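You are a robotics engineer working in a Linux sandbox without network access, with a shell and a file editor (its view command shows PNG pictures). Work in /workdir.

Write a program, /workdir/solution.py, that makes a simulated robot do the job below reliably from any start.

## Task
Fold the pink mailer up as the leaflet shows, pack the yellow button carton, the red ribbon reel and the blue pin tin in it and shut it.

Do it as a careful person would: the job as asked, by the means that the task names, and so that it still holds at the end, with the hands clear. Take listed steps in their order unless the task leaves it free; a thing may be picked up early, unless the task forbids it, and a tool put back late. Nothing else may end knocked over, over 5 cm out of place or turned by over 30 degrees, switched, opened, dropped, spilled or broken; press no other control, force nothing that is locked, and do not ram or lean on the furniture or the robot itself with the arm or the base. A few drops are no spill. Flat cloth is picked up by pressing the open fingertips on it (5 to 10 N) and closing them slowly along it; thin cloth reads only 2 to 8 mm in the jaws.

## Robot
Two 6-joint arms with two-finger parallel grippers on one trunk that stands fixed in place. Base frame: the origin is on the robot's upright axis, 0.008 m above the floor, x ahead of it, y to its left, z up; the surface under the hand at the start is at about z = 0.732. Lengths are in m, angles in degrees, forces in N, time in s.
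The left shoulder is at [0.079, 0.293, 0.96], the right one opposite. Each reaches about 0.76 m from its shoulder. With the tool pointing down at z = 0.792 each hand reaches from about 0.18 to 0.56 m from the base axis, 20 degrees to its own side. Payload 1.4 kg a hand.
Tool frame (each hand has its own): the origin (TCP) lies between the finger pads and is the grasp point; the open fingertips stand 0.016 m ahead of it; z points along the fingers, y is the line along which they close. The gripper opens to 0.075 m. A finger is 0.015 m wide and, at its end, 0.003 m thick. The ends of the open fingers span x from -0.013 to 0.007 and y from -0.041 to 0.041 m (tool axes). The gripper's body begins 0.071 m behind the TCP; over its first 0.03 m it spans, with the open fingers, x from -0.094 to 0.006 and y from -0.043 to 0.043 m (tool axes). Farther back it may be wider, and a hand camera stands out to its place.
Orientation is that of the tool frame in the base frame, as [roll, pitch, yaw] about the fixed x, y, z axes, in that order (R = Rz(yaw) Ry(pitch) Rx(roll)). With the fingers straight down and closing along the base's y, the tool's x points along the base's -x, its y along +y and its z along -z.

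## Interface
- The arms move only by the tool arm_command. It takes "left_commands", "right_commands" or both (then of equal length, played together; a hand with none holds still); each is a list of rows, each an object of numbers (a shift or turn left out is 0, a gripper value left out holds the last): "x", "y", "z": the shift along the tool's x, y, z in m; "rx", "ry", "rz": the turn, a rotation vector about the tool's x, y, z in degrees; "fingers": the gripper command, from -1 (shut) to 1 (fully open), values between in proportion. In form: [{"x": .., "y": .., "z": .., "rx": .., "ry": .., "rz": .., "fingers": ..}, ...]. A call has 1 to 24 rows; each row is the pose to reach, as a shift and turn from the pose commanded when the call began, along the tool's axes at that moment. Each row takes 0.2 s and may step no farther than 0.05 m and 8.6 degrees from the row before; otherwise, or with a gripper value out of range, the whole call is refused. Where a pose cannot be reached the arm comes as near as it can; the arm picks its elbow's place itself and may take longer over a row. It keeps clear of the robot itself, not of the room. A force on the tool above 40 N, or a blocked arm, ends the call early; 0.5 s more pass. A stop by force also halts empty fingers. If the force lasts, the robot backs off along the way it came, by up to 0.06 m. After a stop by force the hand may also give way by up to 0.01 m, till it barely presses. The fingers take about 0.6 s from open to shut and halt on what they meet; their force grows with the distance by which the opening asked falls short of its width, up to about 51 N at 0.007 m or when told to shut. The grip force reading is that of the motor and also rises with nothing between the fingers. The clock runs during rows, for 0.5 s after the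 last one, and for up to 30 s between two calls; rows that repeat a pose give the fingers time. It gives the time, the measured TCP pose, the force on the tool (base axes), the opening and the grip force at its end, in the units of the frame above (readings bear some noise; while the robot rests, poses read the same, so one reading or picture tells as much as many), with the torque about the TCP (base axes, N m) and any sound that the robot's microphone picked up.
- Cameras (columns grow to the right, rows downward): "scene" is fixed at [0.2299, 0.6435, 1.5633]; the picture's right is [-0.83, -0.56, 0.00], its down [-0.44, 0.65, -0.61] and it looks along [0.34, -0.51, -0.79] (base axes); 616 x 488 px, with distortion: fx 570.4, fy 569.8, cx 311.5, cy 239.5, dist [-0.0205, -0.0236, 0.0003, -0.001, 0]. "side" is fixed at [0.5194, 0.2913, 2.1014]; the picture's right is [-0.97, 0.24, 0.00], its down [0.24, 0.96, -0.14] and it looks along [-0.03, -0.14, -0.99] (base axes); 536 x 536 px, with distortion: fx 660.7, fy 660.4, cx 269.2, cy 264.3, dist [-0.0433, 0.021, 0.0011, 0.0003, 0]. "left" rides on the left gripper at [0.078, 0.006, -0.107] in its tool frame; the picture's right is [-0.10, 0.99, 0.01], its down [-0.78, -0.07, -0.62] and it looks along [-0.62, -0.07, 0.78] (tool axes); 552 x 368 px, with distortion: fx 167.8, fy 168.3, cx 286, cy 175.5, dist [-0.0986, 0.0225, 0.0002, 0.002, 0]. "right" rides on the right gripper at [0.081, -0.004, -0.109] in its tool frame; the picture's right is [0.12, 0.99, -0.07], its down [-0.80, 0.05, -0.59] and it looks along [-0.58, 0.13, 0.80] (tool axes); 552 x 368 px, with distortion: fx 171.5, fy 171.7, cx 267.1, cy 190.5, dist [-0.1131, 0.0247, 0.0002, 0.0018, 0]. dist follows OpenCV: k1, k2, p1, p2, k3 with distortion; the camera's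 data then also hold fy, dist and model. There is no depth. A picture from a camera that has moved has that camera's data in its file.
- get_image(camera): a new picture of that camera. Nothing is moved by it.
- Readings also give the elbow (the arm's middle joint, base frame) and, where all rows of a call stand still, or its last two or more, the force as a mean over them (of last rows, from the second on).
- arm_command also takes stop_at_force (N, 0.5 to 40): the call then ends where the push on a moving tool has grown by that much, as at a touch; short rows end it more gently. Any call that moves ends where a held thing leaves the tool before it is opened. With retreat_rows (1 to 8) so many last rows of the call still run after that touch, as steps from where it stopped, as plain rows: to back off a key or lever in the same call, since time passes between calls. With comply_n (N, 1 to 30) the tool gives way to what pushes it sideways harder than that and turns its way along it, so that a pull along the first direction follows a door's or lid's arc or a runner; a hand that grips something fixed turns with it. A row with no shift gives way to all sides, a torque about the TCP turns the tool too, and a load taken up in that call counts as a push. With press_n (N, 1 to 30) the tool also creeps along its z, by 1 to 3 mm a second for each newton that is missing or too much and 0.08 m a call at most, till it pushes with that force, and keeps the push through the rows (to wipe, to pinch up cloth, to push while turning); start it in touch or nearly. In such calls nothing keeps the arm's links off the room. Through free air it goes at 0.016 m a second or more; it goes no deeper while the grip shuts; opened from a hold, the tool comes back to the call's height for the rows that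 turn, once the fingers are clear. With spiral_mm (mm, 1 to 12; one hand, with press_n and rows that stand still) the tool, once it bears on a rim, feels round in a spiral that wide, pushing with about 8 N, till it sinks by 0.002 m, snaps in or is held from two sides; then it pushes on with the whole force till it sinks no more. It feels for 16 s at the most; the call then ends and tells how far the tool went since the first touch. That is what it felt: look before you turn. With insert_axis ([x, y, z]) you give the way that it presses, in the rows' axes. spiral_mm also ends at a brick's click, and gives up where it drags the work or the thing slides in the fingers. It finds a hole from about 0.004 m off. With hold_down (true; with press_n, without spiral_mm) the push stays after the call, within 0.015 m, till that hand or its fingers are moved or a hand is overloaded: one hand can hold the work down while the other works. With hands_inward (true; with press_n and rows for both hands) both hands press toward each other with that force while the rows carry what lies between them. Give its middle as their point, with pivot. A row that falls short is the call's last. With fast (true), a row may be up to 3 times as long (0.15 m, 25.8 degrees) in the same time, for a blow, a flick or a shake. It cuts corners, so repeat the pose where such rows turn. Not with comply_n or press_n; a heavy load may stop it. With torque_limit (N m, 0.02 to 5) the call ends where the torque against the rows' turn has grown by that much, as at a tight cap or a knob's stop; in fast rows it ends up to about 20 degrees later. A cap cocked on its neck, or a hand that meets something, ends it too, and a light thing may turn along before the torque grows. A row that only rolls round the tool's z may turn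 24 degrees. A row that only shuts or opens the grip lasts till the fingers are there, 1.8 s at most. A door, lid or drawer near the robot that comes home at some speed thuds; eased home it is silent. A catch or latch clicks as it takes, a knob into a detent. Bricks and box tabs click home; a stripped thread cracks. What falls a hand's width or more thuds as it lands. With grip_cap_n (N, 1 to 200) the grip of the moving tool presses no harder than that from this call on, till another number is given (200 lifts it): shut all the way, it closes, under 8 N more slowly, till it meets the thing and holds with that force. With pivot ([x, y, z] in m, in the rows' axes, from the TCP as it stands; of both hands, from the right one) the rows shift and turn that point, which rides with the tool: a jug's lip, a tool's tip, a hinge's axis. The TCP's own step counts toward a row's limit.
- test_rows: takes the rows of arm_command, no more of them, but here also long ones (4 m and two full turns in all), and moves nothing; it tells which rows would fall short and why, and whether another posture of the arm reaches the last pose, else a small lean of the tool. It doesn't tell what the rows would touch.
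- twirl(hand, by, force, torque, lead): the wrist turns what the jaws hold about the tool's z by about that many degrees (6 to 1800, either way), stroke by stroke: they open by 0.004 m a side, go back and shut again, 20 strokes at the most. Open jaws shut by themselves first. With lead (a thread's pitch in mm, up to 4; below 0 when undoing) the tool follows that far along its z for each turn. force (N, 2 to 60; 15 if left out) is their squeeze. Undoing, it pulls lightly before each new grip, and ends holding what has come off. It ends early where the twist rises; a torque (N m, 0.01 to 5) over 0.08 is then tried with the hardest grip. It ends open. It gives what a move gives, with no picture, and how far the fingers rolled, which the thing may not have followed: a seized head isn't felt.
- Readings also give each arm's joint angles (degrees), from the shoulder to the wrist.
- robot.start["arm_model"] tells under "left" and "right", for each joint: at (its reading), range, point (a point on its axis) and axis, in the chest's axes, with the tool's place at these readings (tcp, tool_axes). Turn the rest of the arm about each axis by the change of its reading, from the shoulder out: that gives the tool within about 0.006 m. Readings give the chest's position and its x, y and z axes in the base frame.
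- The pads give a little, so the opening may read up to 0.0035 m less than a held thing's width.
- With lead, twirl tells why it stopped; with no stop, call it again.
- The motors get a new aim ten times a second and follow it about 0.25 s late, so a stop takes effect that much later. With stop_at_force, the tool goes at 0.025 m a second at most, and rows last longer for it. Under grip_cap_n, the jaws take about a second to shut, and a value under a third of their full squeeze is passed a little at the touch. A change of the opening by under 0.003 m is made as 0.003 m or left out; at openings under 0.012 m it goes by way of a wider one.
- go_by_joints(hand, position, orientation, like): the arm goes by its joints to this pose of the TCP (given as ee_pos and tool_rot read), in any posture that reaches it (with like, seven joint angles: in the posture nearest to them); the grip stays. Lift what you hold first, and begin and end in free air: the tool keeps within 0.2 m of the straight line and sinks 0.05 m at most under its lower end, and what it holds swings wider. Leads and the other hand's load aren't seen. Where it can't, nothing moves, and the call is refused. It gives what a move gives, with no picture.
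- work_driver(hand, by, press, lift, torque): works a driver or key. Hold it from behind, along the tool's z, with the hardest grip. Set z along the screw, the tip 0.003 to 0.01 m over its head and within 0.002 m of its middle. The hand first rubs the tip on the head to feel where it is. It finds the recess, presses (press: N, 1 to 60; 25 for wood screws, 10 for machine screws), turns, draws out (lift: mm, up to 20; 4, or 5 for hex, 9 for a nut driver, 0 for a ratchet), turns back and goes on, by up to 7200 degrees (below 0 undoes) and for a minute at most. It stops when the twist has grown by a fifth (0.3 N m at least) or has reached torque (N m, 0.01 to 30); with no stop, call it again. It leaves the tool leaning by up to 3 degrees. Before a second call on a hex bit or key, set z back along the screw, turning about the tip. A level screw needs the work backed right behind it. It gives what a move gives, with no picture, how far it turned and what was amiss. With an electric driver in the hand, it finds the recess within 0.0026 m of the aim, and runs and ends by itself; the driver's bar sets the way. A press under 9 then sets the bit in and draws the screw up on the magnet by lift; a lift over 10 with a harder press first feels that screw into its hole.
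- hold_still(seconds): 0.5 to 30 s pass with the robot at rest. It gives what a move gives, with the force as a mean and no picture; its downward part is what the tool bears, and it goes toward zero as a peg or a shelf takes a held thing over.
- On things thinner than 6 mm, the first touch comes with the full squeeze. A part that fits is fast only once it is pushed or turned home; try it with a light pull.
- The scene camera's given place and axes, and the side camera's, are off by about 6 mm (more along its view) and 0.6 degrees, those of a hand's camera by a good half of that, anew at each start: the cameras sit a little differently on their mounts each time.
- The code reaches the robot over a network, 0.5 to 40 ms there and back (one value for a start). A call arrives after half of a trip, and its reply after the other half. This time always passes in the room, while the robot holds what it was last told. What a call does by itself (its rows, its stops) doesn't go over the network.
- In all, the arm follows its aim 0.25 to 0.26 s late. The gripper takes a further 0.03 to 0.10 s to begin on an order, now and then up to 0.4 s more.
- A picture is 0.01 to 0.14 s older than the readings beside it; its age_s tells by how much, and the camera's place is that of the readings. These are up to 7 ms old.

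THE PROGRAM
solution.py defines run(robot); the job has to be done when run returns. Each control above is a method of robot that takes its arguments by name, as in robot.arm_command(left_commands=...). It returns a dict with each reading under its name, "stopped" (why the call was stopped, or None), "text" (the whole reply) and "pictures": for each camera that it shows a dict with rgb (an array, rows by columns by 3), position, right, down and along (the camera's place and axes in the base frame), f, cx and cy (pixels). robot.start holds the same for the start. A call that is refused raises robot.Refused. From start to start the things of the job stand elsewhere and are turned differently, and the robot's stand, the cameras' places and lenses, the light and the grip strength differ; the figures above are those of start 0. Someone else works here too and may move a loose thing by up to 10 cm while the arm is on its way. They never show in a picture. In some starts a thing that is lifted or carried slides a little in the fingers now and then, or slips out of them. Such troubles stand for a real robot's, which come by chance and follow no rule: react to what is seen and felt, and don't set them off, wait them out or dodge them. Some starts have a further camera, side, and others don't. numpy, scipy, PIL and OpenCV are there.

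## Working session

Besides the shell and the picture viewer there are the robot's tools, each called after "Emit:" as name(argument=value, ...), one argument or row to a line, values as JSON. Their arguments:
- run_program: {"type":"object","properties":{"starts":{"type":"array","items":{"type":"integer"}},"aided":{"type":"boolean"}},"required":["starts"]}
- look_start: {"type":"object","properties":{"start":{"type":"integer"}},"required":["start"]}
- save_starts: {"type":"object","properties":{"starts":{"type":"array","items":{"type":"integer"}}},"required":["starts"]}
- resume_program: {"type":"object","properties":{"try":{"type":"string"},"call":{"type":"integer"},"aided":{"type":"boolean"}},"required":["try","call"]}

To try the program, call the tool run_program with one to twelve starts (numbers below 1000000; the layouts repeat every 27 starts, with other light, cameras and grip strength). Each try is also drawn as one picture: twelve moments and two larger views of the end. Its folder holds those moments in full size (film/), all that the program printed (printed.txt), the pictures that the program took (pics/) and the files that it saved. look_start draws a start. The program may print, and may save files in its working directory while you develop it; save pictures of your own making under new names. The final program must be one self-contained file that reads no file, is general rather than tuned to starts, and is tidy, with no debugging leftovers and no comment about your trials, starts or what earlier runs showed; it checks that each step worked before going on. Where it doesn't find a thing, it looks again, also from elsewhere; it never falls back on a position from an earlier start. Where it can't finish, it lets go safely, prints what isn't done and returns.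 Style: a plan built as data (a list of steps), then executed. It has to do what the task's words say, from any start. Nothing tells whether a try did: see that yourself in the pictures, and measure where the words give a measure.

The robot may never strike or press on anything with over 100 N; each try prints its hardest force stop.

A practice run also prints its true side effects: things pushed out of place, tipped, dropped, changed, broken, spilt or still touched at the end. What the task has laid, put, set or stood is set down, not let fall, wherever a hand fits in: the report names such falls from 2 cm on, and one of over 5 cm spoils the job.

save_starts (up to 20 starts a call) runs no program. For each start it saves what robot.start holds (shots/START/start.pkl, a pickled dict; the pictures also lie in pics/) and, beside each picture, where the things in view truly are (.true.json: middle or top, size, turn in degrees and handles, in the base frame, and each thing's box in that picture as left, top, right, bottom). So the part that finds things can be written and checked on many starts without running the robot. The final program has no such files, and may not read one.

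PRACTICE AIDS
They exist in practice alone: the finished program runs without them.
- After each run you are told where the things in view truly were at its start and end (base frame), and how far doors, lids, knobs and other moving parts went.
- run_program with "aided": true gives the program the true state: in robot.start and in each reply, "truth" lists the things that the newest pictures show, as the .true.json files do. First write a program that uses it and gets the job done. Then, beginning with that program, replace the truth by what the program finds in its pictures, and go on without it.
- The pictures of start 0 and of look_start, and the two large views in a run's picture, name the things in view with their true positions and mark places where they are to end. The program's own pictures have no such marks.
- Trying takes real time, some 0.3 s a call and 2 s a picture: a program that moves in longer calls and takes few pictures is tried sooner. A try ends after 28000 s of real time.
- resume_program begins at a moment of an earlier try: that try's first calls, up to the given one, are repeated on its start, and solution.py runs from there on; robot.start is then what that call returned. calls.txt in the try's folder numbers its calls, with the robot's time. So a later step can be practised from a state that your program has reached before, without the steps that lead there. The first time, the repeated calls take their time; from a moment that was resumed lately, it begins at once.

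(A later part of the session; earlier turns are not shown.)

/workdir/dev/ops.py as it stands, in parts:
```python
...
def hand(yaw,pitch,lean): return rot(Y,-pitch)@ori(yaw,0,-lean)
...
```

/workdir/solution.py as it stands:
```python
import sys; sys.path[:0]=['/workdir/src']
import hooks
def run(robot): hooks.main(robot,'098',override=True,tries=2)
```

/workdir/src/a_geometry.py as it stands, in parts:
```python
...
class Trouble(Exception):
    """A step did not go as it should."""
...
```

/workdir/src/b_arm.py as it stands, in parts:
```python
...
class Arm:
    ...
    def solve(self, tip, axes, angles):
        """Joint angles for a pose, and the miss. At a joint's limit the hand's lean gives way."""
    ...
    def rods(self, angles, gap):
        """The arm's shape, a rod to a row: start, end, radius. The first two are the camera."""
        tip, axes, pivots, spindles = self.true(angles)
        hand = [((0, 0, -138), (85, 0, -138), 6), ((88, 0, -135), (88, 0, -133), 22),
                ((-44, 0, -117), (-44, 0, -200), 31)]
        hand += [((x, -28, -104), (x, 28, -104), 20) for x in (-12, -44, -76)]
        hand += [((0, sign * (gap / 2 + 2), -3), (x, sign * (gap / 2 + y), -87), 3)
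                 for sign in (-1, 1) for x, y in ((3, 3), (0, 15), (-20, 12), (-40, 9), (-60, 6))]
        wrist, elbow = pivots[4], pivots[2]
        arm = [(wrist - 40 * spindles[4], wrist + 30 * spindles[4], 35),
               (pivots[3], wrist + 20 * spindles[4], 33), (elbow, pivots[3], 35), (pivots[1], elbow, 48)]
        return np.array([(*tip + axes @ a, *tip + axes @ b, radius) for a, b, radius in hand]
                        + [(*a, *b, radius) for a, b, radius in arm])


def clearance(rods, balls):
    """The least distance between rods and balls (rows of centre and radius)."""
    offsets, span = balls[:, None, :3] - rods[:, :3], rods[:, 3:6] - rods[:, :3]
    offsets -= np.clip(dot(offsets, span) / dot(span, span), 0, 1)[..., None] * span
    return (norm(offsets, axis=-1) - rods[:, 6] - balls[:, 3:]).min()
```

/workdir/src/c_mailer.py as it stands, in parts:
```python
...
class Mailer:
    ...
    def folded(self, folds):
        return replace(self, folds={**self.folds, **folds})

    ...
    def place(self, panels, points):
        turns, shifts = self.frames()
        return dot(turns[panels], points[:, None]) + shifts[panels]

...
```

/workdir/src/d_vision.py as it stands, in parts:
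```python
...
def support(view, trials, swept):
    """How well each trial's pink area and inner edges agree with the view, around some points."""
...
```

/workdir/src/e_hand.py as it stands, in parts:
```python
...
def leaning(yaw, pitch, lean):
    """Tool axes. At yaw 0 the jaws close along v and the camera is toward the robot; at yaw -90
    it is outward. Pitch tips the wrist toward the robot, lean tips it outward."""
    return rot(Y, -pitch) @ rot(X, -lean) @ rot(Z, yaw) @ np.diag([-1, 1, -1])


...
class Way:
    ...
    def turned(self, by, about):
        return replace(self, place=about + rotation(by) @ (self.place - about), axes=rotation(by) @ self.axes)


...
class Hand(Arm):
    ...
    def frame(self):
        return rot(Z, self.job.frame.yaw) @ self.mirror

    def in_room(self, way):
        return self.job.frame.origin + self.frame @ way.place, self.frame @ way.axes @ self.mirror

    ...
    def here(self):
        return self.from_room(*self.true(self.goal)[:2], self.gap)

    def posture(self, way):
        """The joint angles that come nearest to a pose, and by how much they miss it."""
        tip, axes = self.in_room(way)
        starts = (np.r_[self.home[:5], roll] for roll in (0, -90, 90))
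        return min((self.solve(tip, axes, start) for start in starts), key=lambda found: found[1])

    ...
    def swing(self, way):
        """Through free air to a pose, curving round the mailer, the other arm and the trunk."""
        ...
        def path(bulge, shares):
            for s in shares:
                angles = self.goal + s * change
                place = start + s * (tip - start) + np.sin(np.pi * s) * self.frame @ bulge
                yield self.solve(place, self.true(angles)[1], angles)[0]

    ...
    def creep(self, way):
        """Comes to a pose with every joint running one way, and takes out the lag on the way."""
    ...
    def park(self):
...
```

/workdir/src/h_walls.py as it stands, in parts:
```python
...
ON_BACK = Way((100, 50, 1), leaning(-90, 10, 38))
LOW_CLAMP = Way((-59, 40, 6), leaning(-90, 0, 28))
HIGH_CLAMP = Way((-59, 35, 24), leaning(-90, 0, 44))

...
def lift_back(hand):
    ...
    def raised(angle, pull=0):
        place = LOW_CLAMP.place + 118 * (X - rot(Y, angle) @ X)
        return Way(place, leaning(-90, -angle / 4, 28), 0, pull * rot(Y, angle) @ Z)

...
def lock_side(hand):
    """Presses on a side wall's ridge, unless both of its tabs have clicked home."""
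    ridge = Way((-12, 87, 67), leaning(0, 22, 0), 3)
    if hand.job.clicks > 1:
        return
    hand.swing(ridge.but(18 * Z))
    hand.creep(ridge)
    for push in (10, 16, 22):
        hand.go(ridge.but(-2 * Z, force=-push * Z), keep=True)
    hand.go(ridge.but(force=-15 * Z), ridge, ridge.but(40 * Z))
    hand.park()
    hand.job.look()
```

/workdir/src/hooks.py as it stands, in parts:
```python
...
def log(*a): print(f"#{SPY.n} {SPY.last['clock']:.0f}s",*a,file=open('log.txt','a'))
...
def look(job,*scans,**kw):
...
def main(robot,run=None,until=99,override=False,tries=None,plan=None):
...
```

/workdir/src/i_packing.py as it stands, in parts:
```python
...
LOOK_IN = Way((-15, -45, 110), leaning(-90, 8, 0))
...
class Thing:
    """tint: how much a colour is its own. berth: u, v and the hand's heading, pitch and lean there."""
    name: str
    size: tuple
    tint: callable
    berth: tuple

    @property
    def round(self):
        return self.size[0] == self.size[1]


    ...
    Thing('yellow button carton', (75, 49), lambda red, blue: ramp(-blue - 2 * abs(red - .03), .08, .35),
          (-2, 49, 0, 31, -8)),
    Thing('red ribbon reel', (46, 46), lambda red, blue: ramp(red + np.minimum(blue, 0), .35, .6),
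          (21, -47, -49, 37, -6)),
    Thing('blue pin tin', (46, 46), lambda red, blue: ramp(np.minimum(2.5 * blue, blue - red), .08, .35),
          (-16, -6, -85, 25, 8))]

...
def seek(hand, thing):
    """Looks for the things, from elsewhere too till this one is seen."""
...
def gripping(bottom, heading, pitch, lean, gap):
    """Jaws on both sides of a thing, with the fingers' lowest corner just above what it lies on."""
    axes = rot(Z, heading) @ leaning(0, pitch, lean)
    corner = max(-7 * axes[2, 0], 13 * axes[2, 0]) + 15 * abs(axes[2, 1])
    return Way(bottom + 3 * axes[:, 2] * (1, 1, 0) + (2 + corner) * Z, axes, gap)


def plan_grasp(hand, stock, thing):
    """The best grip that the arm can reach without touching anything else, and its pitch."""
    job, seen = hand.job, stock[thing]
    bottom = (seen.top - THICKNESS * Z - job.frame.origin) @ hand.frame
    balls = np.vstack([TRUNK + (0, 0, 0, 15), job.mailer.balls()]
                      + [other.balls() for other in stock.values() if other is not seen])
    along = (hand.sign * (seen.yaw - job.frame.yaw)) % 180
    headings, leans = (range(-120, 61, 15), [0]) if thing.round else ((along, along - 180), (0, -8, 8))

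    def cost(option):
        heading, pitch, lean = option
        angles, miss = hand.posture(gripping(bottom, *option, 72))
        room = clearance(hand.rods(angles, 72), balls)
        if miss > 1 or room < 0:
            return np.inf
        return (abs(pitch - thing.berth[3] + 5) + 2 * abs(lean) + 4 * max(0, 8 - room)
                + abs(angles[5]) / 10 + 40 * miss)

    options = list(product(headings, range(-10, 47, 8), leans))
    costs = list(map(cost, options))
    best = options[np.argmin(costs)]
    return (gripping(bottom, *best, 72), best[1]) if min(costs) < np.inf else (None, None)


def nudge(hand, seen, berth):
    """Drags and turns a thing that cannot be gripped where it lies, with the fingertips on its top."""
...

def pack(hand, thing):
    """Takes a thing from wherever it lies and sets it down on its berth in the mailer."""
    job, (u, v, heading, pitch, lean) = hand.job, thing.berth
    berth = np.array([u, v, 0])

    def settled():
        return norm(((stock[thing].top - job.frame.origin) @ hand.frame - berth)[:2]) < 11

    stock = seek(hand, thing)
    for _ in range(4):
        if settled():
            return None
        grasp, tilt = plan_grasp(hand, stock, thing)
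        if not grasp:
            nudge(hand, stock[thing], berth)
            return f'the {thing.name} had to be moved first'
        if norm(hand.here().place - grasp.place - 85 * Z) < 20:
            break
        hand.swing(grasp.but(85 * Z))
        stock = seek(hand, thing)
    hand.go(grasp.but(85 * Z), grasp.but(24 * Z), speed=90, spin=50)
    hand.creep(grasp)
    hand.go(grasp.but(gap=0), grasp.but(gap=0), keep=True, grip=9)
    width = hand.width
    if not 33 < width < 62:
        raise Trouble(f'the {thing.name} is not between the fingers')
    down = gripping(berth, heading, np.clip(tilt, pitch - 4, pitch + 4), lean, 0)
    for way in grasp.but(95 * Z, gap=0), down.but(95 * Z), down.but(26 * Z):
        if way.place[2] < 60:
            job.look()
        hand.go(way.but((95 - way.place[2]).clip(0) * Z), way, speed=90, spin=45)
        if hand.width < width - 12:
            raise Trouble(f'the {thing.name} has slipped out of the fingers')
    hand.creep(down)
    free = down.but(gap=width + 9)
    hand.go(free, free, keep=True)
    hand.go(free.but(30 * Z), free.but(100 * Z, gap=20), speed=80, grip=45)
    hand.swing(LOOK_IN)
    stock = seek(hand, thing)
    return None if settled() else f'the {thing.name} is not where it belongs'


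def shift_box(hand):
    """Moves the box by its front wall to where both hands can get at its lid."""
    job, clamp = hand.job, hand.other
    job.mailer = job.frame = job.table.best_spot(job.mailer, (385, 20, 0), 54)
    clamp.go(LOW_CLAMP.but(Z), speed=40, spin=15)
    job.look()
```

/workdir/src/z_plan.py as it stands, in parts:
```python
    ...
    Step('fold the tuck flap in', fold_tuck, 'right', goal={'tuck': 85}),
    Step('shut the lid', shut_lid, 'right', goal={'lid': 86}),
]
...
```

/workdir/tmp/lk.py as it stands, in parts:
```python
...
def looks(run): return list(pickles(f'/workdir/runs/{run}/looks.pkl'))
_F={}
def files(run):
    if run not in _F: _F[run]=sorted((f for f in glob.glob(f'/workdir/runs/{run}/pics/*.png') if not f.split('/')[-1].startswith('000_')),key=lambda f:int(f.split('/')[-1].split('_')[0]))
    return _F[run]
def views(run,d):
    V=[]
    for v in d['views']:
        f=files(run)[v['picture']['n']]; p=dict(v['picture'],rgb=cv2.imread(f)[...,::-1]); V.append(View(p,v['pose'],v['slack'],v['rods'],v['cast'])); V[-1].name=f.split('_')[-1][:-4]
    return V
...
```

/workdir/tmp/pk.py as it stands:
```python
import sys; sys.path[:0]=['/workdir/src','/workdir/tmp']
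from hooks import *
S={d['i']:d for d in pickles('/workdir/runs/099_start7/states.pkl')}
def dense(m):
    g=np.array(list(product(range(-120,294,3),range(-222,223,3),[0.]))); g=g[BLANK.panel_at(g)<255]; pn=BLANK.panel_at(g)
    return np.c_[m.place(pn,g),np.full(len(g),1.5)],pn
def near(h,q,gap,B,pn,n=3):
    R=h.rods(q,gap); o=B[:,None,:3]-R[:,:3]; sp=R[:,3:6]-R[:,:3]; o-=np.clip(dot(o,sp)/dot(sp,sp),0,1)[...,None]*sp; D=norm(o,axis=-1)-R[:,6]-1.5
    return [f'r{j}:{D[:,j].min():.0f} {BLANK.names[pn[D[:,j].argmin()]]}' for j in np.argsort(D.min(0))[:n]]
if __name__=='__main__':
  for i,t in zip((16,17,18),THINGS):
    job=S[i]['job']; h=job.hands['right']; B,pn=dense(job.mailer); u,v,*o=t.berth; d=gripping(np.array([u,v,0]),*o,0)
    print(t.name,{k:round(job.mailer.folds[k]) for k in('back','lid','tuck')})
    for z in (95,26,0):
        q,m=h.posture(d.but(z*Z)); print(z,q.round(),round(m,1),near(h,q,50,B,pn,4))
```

```bash
cd /workdir && cat > tmp/pk2.py <<'EOF'
from pk import *
job=S[16]['job']; h=job.hands['right']; m0=job.mailer
def f(a):
    (x,y,yaw),(u,v),pitch,heads=a
    job.mailer=job.frame=replace(m0,origin=np.array([x,y,m0.origin[2]]),yaw=yaw); B,pn=dense(job.mailer); k=(pn>0)&(np.arange(len(pn))%3==0); B,pn=B[k],pn[k]
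    out=[]
    for hd,lean in product(heads,(-16,-8,0,8)):
        d=gripping(np.array([u,v,0]),hd,pitch,lean,0); q,m=h.posture(d); c=99
        for s in (0*Z,35*Z,np.array([-10,0,90])):
            q,m=h.solve(*h.in_room(d.but(s)),q); c=min(c,clearance(h.rods(q,58),B)-20*m)
        out.append((round(c),hd,lean))
    return sorted(out)[::-1][:3]
from multiprocessing import Pool
A=[(p,b,pitch,[0] if b[1]>40 else range(-120,46,15)) for p in ((385,20,0),(440,90,5)) for b in ((2,50),(18,-49),(-11,-3)) for pitch in (0,12,22,32,42)]
for a,r in zip(A,Pool(2).map(f,A)): print(a[:3],r)
EOF
cd tmp && OMP_NUM_THREADS=1 python3 pk2.py
```

```text
((385, 20, 0), (2, 50), 0) [(-34, 0, -16), (-35, 0, 0), (-36, 0, 8)]
((385, 20, 0), (2, 50), 12) [(-35, 0, -8), (-35, 0, -16), (-36, 0, 8)]
((385, 20, 0), (2, 50), 22) [(-12, 0, 0), (-12, 0, -8), (-13, 0, 8)]
((385, 20, 0), (2, 50), 32) [(3, 0, -16), (1, 0, -8), (-4, 0, 8)]
((385, 20, 0), (2, 50), 42) [(3, 0, -16), (1, 0, -8), (-4, 0, 8)]
((385, 20, 0), (18, -49), 0) [(-3, -90, -16), (-3, -105, -8), (-3, -120, -16)]
((385, 20, 0), (18, -49), 12) [(8, -105, -16), (2, -90, -16), (-2, -90, -8)]
((385, 20, 0), (18, -49), 22) [(5, -90, -16), (2, -75, -16), (-3, -60, -16)]
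((385, 20, 0), (18, -49), 32) [(2, -60, -16), (1, -45, -8), (0, -15, 0)]
((385, 20, 0), (18, -49), 42) [(7, -45, 0), (5, -30, 8), (3, -30, 0)]
((385, 20, 0), (-11, -3), 0) [(-2, -75, -8), (-2, -90, -8), (-2, -105, 0)]
((385, 20, 0), (-11, -3), 12) [(4, -30, -16), (-1, -60, -8), (-1, -105, -8)]
((385, 20, 0), (-11, -3), 22) [(12, 0, -16), (10, 15, 8), (10, -15, -8)]
((385, 20, 0), (-11, -3), 32) [(8, 15, -16), (8, 0, -16), (7, 0, 8)]
((385, 20, 0), (-11, -3), 42) [(-2, 30, 0), (-2, 30, -16), (-2, 15, -16)]
((440, 90, 5), (2, 50), 0) [(-43, 0, 8), (-71, 0, 0), (-101, 0, -8)]
((440, 90, 5), (2, 50), 12) [(-34, 0, 8), (-35, 0, 0), (-39, 0, -8)]
((440, 90, 5), (2, 50), 22) [(-16, 0, 8), (-16, 0, 0), (-16, 0, -8)]
((440, 90, 5), (2, 50), 32) [(3, 0, -16), (1, 0, -8), (-4, 0, 8)]
((440, 90, 5), (2, 50), 42) [(3, 0, -16), (1, 0, -8), (-4, 0, 8)]
((440, 90, 5), (18, -49), 0) [(-7, -120, -16), (-32, -105, -16), (-60, -120, -8)]
((440, 90, 5), (18, -49), 12) [(5, -105, -16), (-3, -90, -16), (-7, -120, -16)]
((440, 90, 5), (18, -49), 22) [(2, -75, -16), (1, -90, -16), (-3, -60, -16)]
((440, 90, 5), (18, -49), 32) [(2, -60, -16), (1, -45, -8), (0, -15, 0)]
((440, 90, 5), (18, -49), 42) [(7, -45, 0), (5, -30, 8), (3, -30, 0)]
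((440, 90, 5), (-11, -3), 0) [(-3, -90, -16), (-3, -105, -8), (-3, -105, -16)]
((440, 90, 5), (-11, -3), 12) [(-1, -105, -8), (-2, -45, -16), (-2, -75, -8)]
((440, 90, 5), (-11, -3), 22) [(8, -15, -8), (8, -15, -16), (7, 15, 8)]
((440, 90, 5), (-11, -3), 32) [(8, 0, -16), (7, 0, 8), (7, 0, -8)]
((440, 90, 5), (-11, -3), 42) [(-2, 30, 0), (-2, 0, 8), (-3, 15, 8)]
```

```bash
cd /workdir && python3 - <<'EOF'
p='src/b_arm.py'; s=open(p).read()
s=s.replace("((-44, 0, -117), (-44, 0, -200), 31)]","((-44, 0, -117), (-44, 0, -200), 31), ((-88, -37, -93), (-88, 37, -93), 6)]")
open(p,'w').write(s)
EOF
cat > tmp/pk2.py <<'EOF'
from pk import *
job=S[16]['job']; h=job.hands['right']; m0=job.mailer.folded({'back':90,'lid':0})
def f(a):
    u,v,hd,pitch,lean,gap=a; c=(99,'')
    for x,y,yaw in ((385,20,0),(440,90,5),(400,40,-8)):
        job.mailer=job.frame=replace(m0,origin=np.array([x,y,m0.origin[2]]),yaw=yaw); B,pn=dense(job.mailer); k=(pn>0)&(np.arange(len(pn))%2==0); B,pn=B[k],pn[k]
        d=gripping(np.array([u,v,0]),hd,pitch,lean,0); q,m=h.posture(d)
        for s in (0*Z,35*Z,np.array([-10,0,90])):
            q,m=h.solve(*h.in_room(d.but(s)),q); c=min(c,(round(clearance(h.rods(q,gap),B)-20*m),near(h,q,gap,B,pn,3),s[2],x))
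    return c
from multiprocessing import Pool
A=[(0,51,0,34,-10,50),(20,-49,0,39,10,54),(20,-49,-15,39,10,54)]+[(u,-2,hd,p,l,56) for u in (-6,-12) for hd in (-30,-45) for p in (24,30) for l in (0,-8)]
for a,r in zip(A,Pool(2).map(f,A)): print(a,r)
EOF
cd tmp && OMP_NUM_THREADS=1 python3 pk2.py
```

```text
(0, 51, 0, 34, -10, 50) (5, ['r8:5 right inner', 'r9:5 right inner', 'r10:5 right inner'], np.float64(35.0), 385)
(20, -49, 0, 39, 10, 54) (1, ['r13:1 left inner', 'r14:2 left inner', 'r12:2 left inner'], np.float64(0.0), 385)
(20, -49, -15, 39, 10, 54) (2, ['r3:2 lid', 'r13:6 left inner', 'r14:6 left inner'], np.float64(35.0), 385)
(-6, -2, -30, 24, 0, 56) (-1, ['r17:-1 tuck', 'r3:1 lid', 'r6:5 lid'], np.float64(0.0), 440)
(-6, -2, -30, 24, -8, 56) (4, ['r13:4 front', 'r12:6 front', 'r3:9 lid'], np.float64(0.0), 385)
(-6, -2, -30, 30, 0, 56) (2, ['r13:2 front', 'r12:5 front', 'r3:12 lid'], np.float64(0.0), 385)
(-6, -2, -30, 30, -8, 56) (-1, ['r13:-1 front', 'r12:1 front', 'r14:14 front'], np.float64(0.0), 385)
(-6, -2, -45, 24, 0, 56) (-6, ['r17:-6 tuck', 'r3:1 lid', 'r6:4 lid'], np.float64(0.0), 440)
(-6, -2, -45, 24, -8, 56) (-1, ['r13:-1 front', 'r12:4 front', 'r3:11 lid'], np.float64(0.0), 385)
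(-6, -2, -45, 30, 0, 56) (1, ['r13:1 front', 'r12:7 front', 'r3:9 lid'], np.float64(0.0), 385)
(-6, -2, -45, 30, -8, 56) (-3, ['r13:-3 front', 'r12:1 front', 'r14:7 front'], np.float64(0.0), 385)
(-12, -2, -30, 24, 0, 56) (3, ['r13:3 front', 'r12:4 front', 'r17:6 tuck'], np.float64(0.0), 440)
(-12, -2, -30, 24, -8, 56) (-1, ['r13:-1 front', 'r12:1 front', 'r14:13 front'], np.float64(0.0), 385)
(-12, -2, -30, 30, 0, 56) (-3, ['r13:-3 front', 'r12:-0 front', 'r14:10 front'], np.float64(0.0), 385)
(-12, -2, -30, 30, -8, 56) (-4, ['r13:-4 front', 'r12:-4 front', 'r14:8 front'], np.float64(0.0), 385)
(-12, -2, -45, 24, 0, 56) (-1, ['r13:-1 front', 'r12:5 front', 'r3:6 lid'], np.float64(0.0), 400)
(-12, -2, -45, 24, -8, 56) (-2, ['r13:-2 front', 'r12:-2 front', 'r14:5 front'], np.float64(0.0), 385)
(-12, -2, -45, 30, 0, 56) (-2, ['r13:-2 front', 'r12:2 front', 'r14:6 front'], np.float64(0.0), 385)
(-12, -2, -45, 30, -8, 56) (-3, ['r13:-3 front', 'r12:-2 front', 'r14:2 front'], np.float64(0.0), 385)
```

```bash
cd /workdir && python3 - <<'EOF'
p='tmp/lk.py'; s=open(p).read()
s=s.replace("    return _F[run]\n","    if 'resumed' in open(f'/workdir/runs/{run}/log.txt').readline(): return _F[run][1:]\n    return _F[run]\n")
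open(p,'w').write(s)
EOF
python3 tmp/lk.py 099_start7 761 783; python3 - <<'EOF'
import sys; sys.path[:0]=['/workdir/src','/workdir/tmp']
from lk import *
L=looks('099_start7')
for n in (761,783):
    d=min(L,key=lambda d:abs(d['n']-n)); V=views('099_start7',d); m=d['after']
    A=list(range(60,94,3)); trials=[m.folded({'lid':a}) for a in A]
    moving=BLANK.carries[[3]].any(0)[BLANK.panel]
    swept=np.vstack([t.place(BLANK.panel[moving][::4],BLANK.point[moving][::4]) for t in trials])
    print(n,A)
    for v in V: s=support(v,trials,swept); print(v.name,(s-s.max()).round().astype(int))
EOF
```

```text
761 [60, 63, 66, 69, 72, 75, 78, 81, 84, 87, 90, 93]
scene [-54 -20 -48 -83 -98 -81 -46   0 -16 -22 -60 -95]
right [-241 -235 -208 -138 -202 -228 -116  -38  -38   -5    0  -44]
left [-266 -247 -173 -147  -66 -168 -147  -70  -42  -34    0  -43]
side [-448 -432 -381 -317 -318 -303 -286 -252 -215 -176  -52    0]
783 [60, 63, 66, 69, 72, 75, 78, 81, 84, 87, 90, 93]
scene [ -67    0  -24 -118 -174 -161 -104  -42  -27  -37  -46 -121]
right [-202    0  -16 -258 -325 -312 -200 -102  -86 -131 -190 -272]
left [-213    0   -7 -173 -253 -254 -154  -51  -51 -100 -137 -227]
side [-556 -538 -506 -432 -349 -252 -210 -192 -163 -128  -32    0]
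```

View /workdir/tmp/a.png

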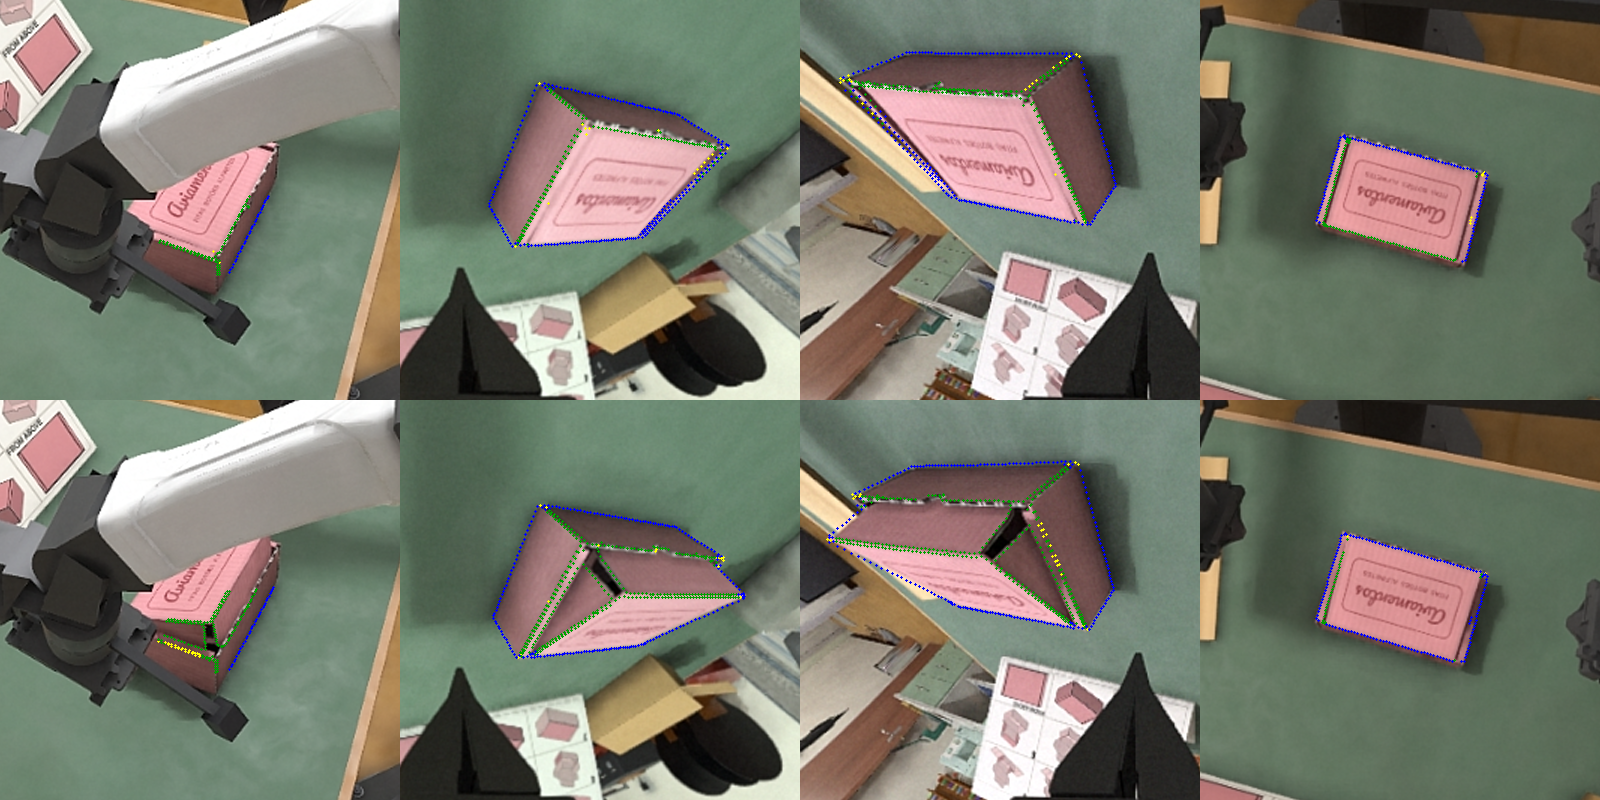

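```bash
cd /workdir/tmp && cat > t3.py <<'EOF'
from pk import *
job=S[12]['job']; h=job.hands['left']; o=h.other; B,pn=dense(job.mailer)
def balls(r): return np.vstack([np.c_[r[:,:3]*s+r[:,3:6]*(1-s),r[:,6]] for s in np.linspace(0,1,12)])
for lean in (0,-9,-15,-21):
    w=Way((-9, 89.4 - .27 * lean, 32), leaning(0, 24, lean)); q,m=h.posture(w); R=h.rods(q,12); OB=balls(o.rods(o.goal,3))
    c=[clearance(R[j:j+1],OB) for j in range(len(R))]
    print(lean,q.round(),near(h,q,12,B[pn<5],pn[pn<5],5),'other',np.argmin(c),round(min(c)),'trunk',round(clearance(R,TRUNK)))
job=S[19]['job']; h=job.hands['left']; o=h.other; print(o.here().place, job.mailer.origin,job.mailer.yaw)
EOF
python3 t3.py; grep -n "#58[5-9]\|#59[0-3]" ../runs/099_start7/moves.txt
```

```text
0 [ 24.  17. 133.  11. 103.  29.] ['r17:13 tuck', 'r3:21 lid', 'r6:22 lid', 'r18:22 tuck', 'r7:29 front'] other 17 31 trunk 35
-9 [ 27.  21. 127.  20. 111.  34.] ['r17:12 tuck', 'r3:18 lid', 'r6:20 lid', 'r18:22 tuck', 'r7:29 front'] other 17 -1 trunk 38
-15 [ 30.  24. 123.  26. 117.  38.] ['r17:11 tuck', 'r3:15 lid', 'r6:18 lid', 'r18:21 tuck', 'r11:28 base'] other 17 -21 trunk 40
-21 [ 32.  28. 118.  33. 121.  43.] ['r17:10 tuck', 'r3:12 lid', 'r6:15 lid', 'r18:19 tuck', 'r11:27 base'] other 17 -40 trunk 42
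[-15.6 -44.6 110. ] [425.2  62.3 740. ] -7.43455187991647
133:#585 hold:27 l -58,113,96 e7,12,3 f0,-8,-1 g51 c-1,-0,0,1 
134:#590 hold:29 l -56,113,95 e0,0,0 f0,0,0 g51 c1,1,0,1 
135:#591 - l -56,110,95 e0,0,0 f0,0,0 g51 c1,1,0,1 
136:#592 - l -6,170,115 e-6,-20,-15 f-3,9,7 g0 c1,1,0,1 
```

```bash
cd /workdir && python3 - <<'EOF'
p='src/h_walls.py'; s=open(p).read()
s=s.replace("LOW_CLAMP = Way((-59, 40, 6), leaning(-90, 0, 28))\nHIGH_CLAMP = Way((-59, 35, 24), leaning(-90, 0, 44))","CLAMP = Way((-59, 35, 24), leaning(-90, 0, 43))")
s=s.replace("LOW_CLAMP","CLAMP").replace("leaning(-90, -angle / 4, 28)","leaning(-90, -angle / 4, 43)")
s=s.replace('''        place = CLAMP.place + 118 * (X - rot(Y, angle) @ X)
        return Way(place, leaning(-90, -angle / 4, 43), 0, pull * rot(Y, angle) @ Z)
''','''        return CLAMP.turned(angle / 4 * Y, -59 * X).but(118 * (X - rot(Y, angle) @ X), force=pull * rot(Y, angle) @ Z)
''')
s=s.replace('''    ridge = Way((-12, 87, 67), leaning(0, 22, 0), 3)
    if hand.job.clicks > 1:
        return
''','''    ridge = Way((-12, 87, 67), leaning(0, 22, 0), 3)
''').replace("Presses on a side wall's ridge, unless both of its tabs have clicked home.","Presses on a side wall's ridge, so that its tabs are right home.")
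open(p,'w').write(s)
p='src/z_plan.py'; s=open(p).read()
s=s.replace("LOW_CLAMP","CLAMP").replace("HIGH_CLAMP","CLAMP")
open(p,'w').write(s)
p='src/i_packing.py'; s=open(p).read()
s=s.replace("LOW_CLAMP","CLAMP")
s=s.replace("berth: u, v and the hand's heading, pitch and lean there.","berth: u, v, and the hand's pitch and lean there.")
s=s.replace("(-2, 49, 0, 31, -8)","(2, 52, 34, -10)").replace("(21, -47, -49, 37, -6)","(22, -50, 39, 10)").replace("(-16, -6, -85, 25, 8)","(-13, -4, 26, 0)")
s=s.replace("abs(pitch - thing.berth[3] + 5)","abs(pitch - thing.berth[2] + 2)")
a=s.index('def pack(hand'); b=s.index('def shift_box')
s=s[:a]+'''def pack(hand, thing):
    """Takes a thing from wherever it lies and sets it down on its berth in the mailer."""
    job, (u, v, pitch, lean) = hand.job, thing.berth
    berth = np.array([u, v, 0])

    def settled():
        return norm(((stock[thing].top - job.frame.origin) @ hand.frame - berth)[:2]) < 11

    def carry(*ways):
        hand.go(*ways, speed=90, spin=45)
        if hand.width < width - 12:
            raise Trouble(f'the {thing.name} has slipped out of the fingers')

    stock = seek(hand, thing)
    for _ in range(4):
        if settled():
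            hand.park()
            return None
        grasp = plan_grasp(hand, stock, thing)
        if not grasp:
            nudge(hand, stock[thing], berth)
            return f'the {thing.name} had to be moved first'
        if norm(hand.here().place - grasp.place - 85 * Z) < 20:
            break
        hand.swing(grasp.but(85 * Z))
        stock = seek(hand, thing)
    hand.go(grasp.but(85 * Z), grasp.but(24 * Z), speed=90, spin=50)
    hand.creep(grasp)
    hand.go(grasp.but(gap=0), grasp.but(gap=0), keep=True, grip=9)
    width = hand.width
    if not 33 < width < 62:
        raise Trouble(f'the {thing.name} is not between the fingers')
    down = gripping(np.clip(berth, width / 2 - 75, 75 - width / 2), 0, pitch, lean, 0)
    carry(grasp.but(85 * Z, gap=0))
    carry(Way((-20, grasp.place[1], 100), down.axes), down.but((-10, 0, 85)))
    job.look()
    carry(down.but((-10, 0, 85)), down.but(42 * Z))
    hand.creep(down.but(19 * Z))
    free = down.but(gap=width + 9)
    hand.go(down, down, free, free, keep=True, speed=30)
    hand.go(free.but(30 * Z), free.but((-10, 0, 95), gap=20), speed=80, grip=45)
    hand.swing(LOOK_IN)
    stock = seek(hand, thing)
    hand.park()
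    return None if settled() else f'the {thing.name} is not where it belongs'


'''+s[b:]
s=s.replace('''    return (gripping(bottom, *best, 72), best[1]) if min(costs) < np.inf else (None, None)''','''    return gripping(bottom, *best, 72) if min(costs) < np.inf else None''').replace(" anything else, and its pitch."," anything else.")
open(p,'w').write(s)
open('solution.py','w').write('''import sys; sys.path[:0]=['/workdir/src']
import hooks
def run(robot): hooks.main(robot,override=True,tries=2)
''')
p='src/z_plan.py'; s=open(p).read()
s=s.replace("goal={'lid': 86}","goal={'lid': 82}")
open(p,'w').write(s)
EOF
OMP_NUM_THREADS=1 python3 tmp/dry.py 4 15 "product((375,440),(100,180),(5,))"
```

```text
{4: 'lift_back', 5: 'fold_back', 6: 'fold_ear', 7: 'fold_ear', 8: 'fold_ear', 9: 'fold_ear', 10: 'straighten_back', 11: 'roll_side', 12: 'lock_side', 13: 'roll_side', 14: 'lock_side'}
(375, 100, 5) 11:arms+1 13:arms-2
(375, 180, 5) 5:lJ4-4 13:arms+6
(440, 100, 5) 5:lJ-7,lJ4-4 8:rJ-5 11:arms+7 13:arms+6
(440, 180, 5) 4:rJ-3 5:lJ-11,lJ4-11 8:rJ-9 10:lJ4-19 13:rJ-10
```

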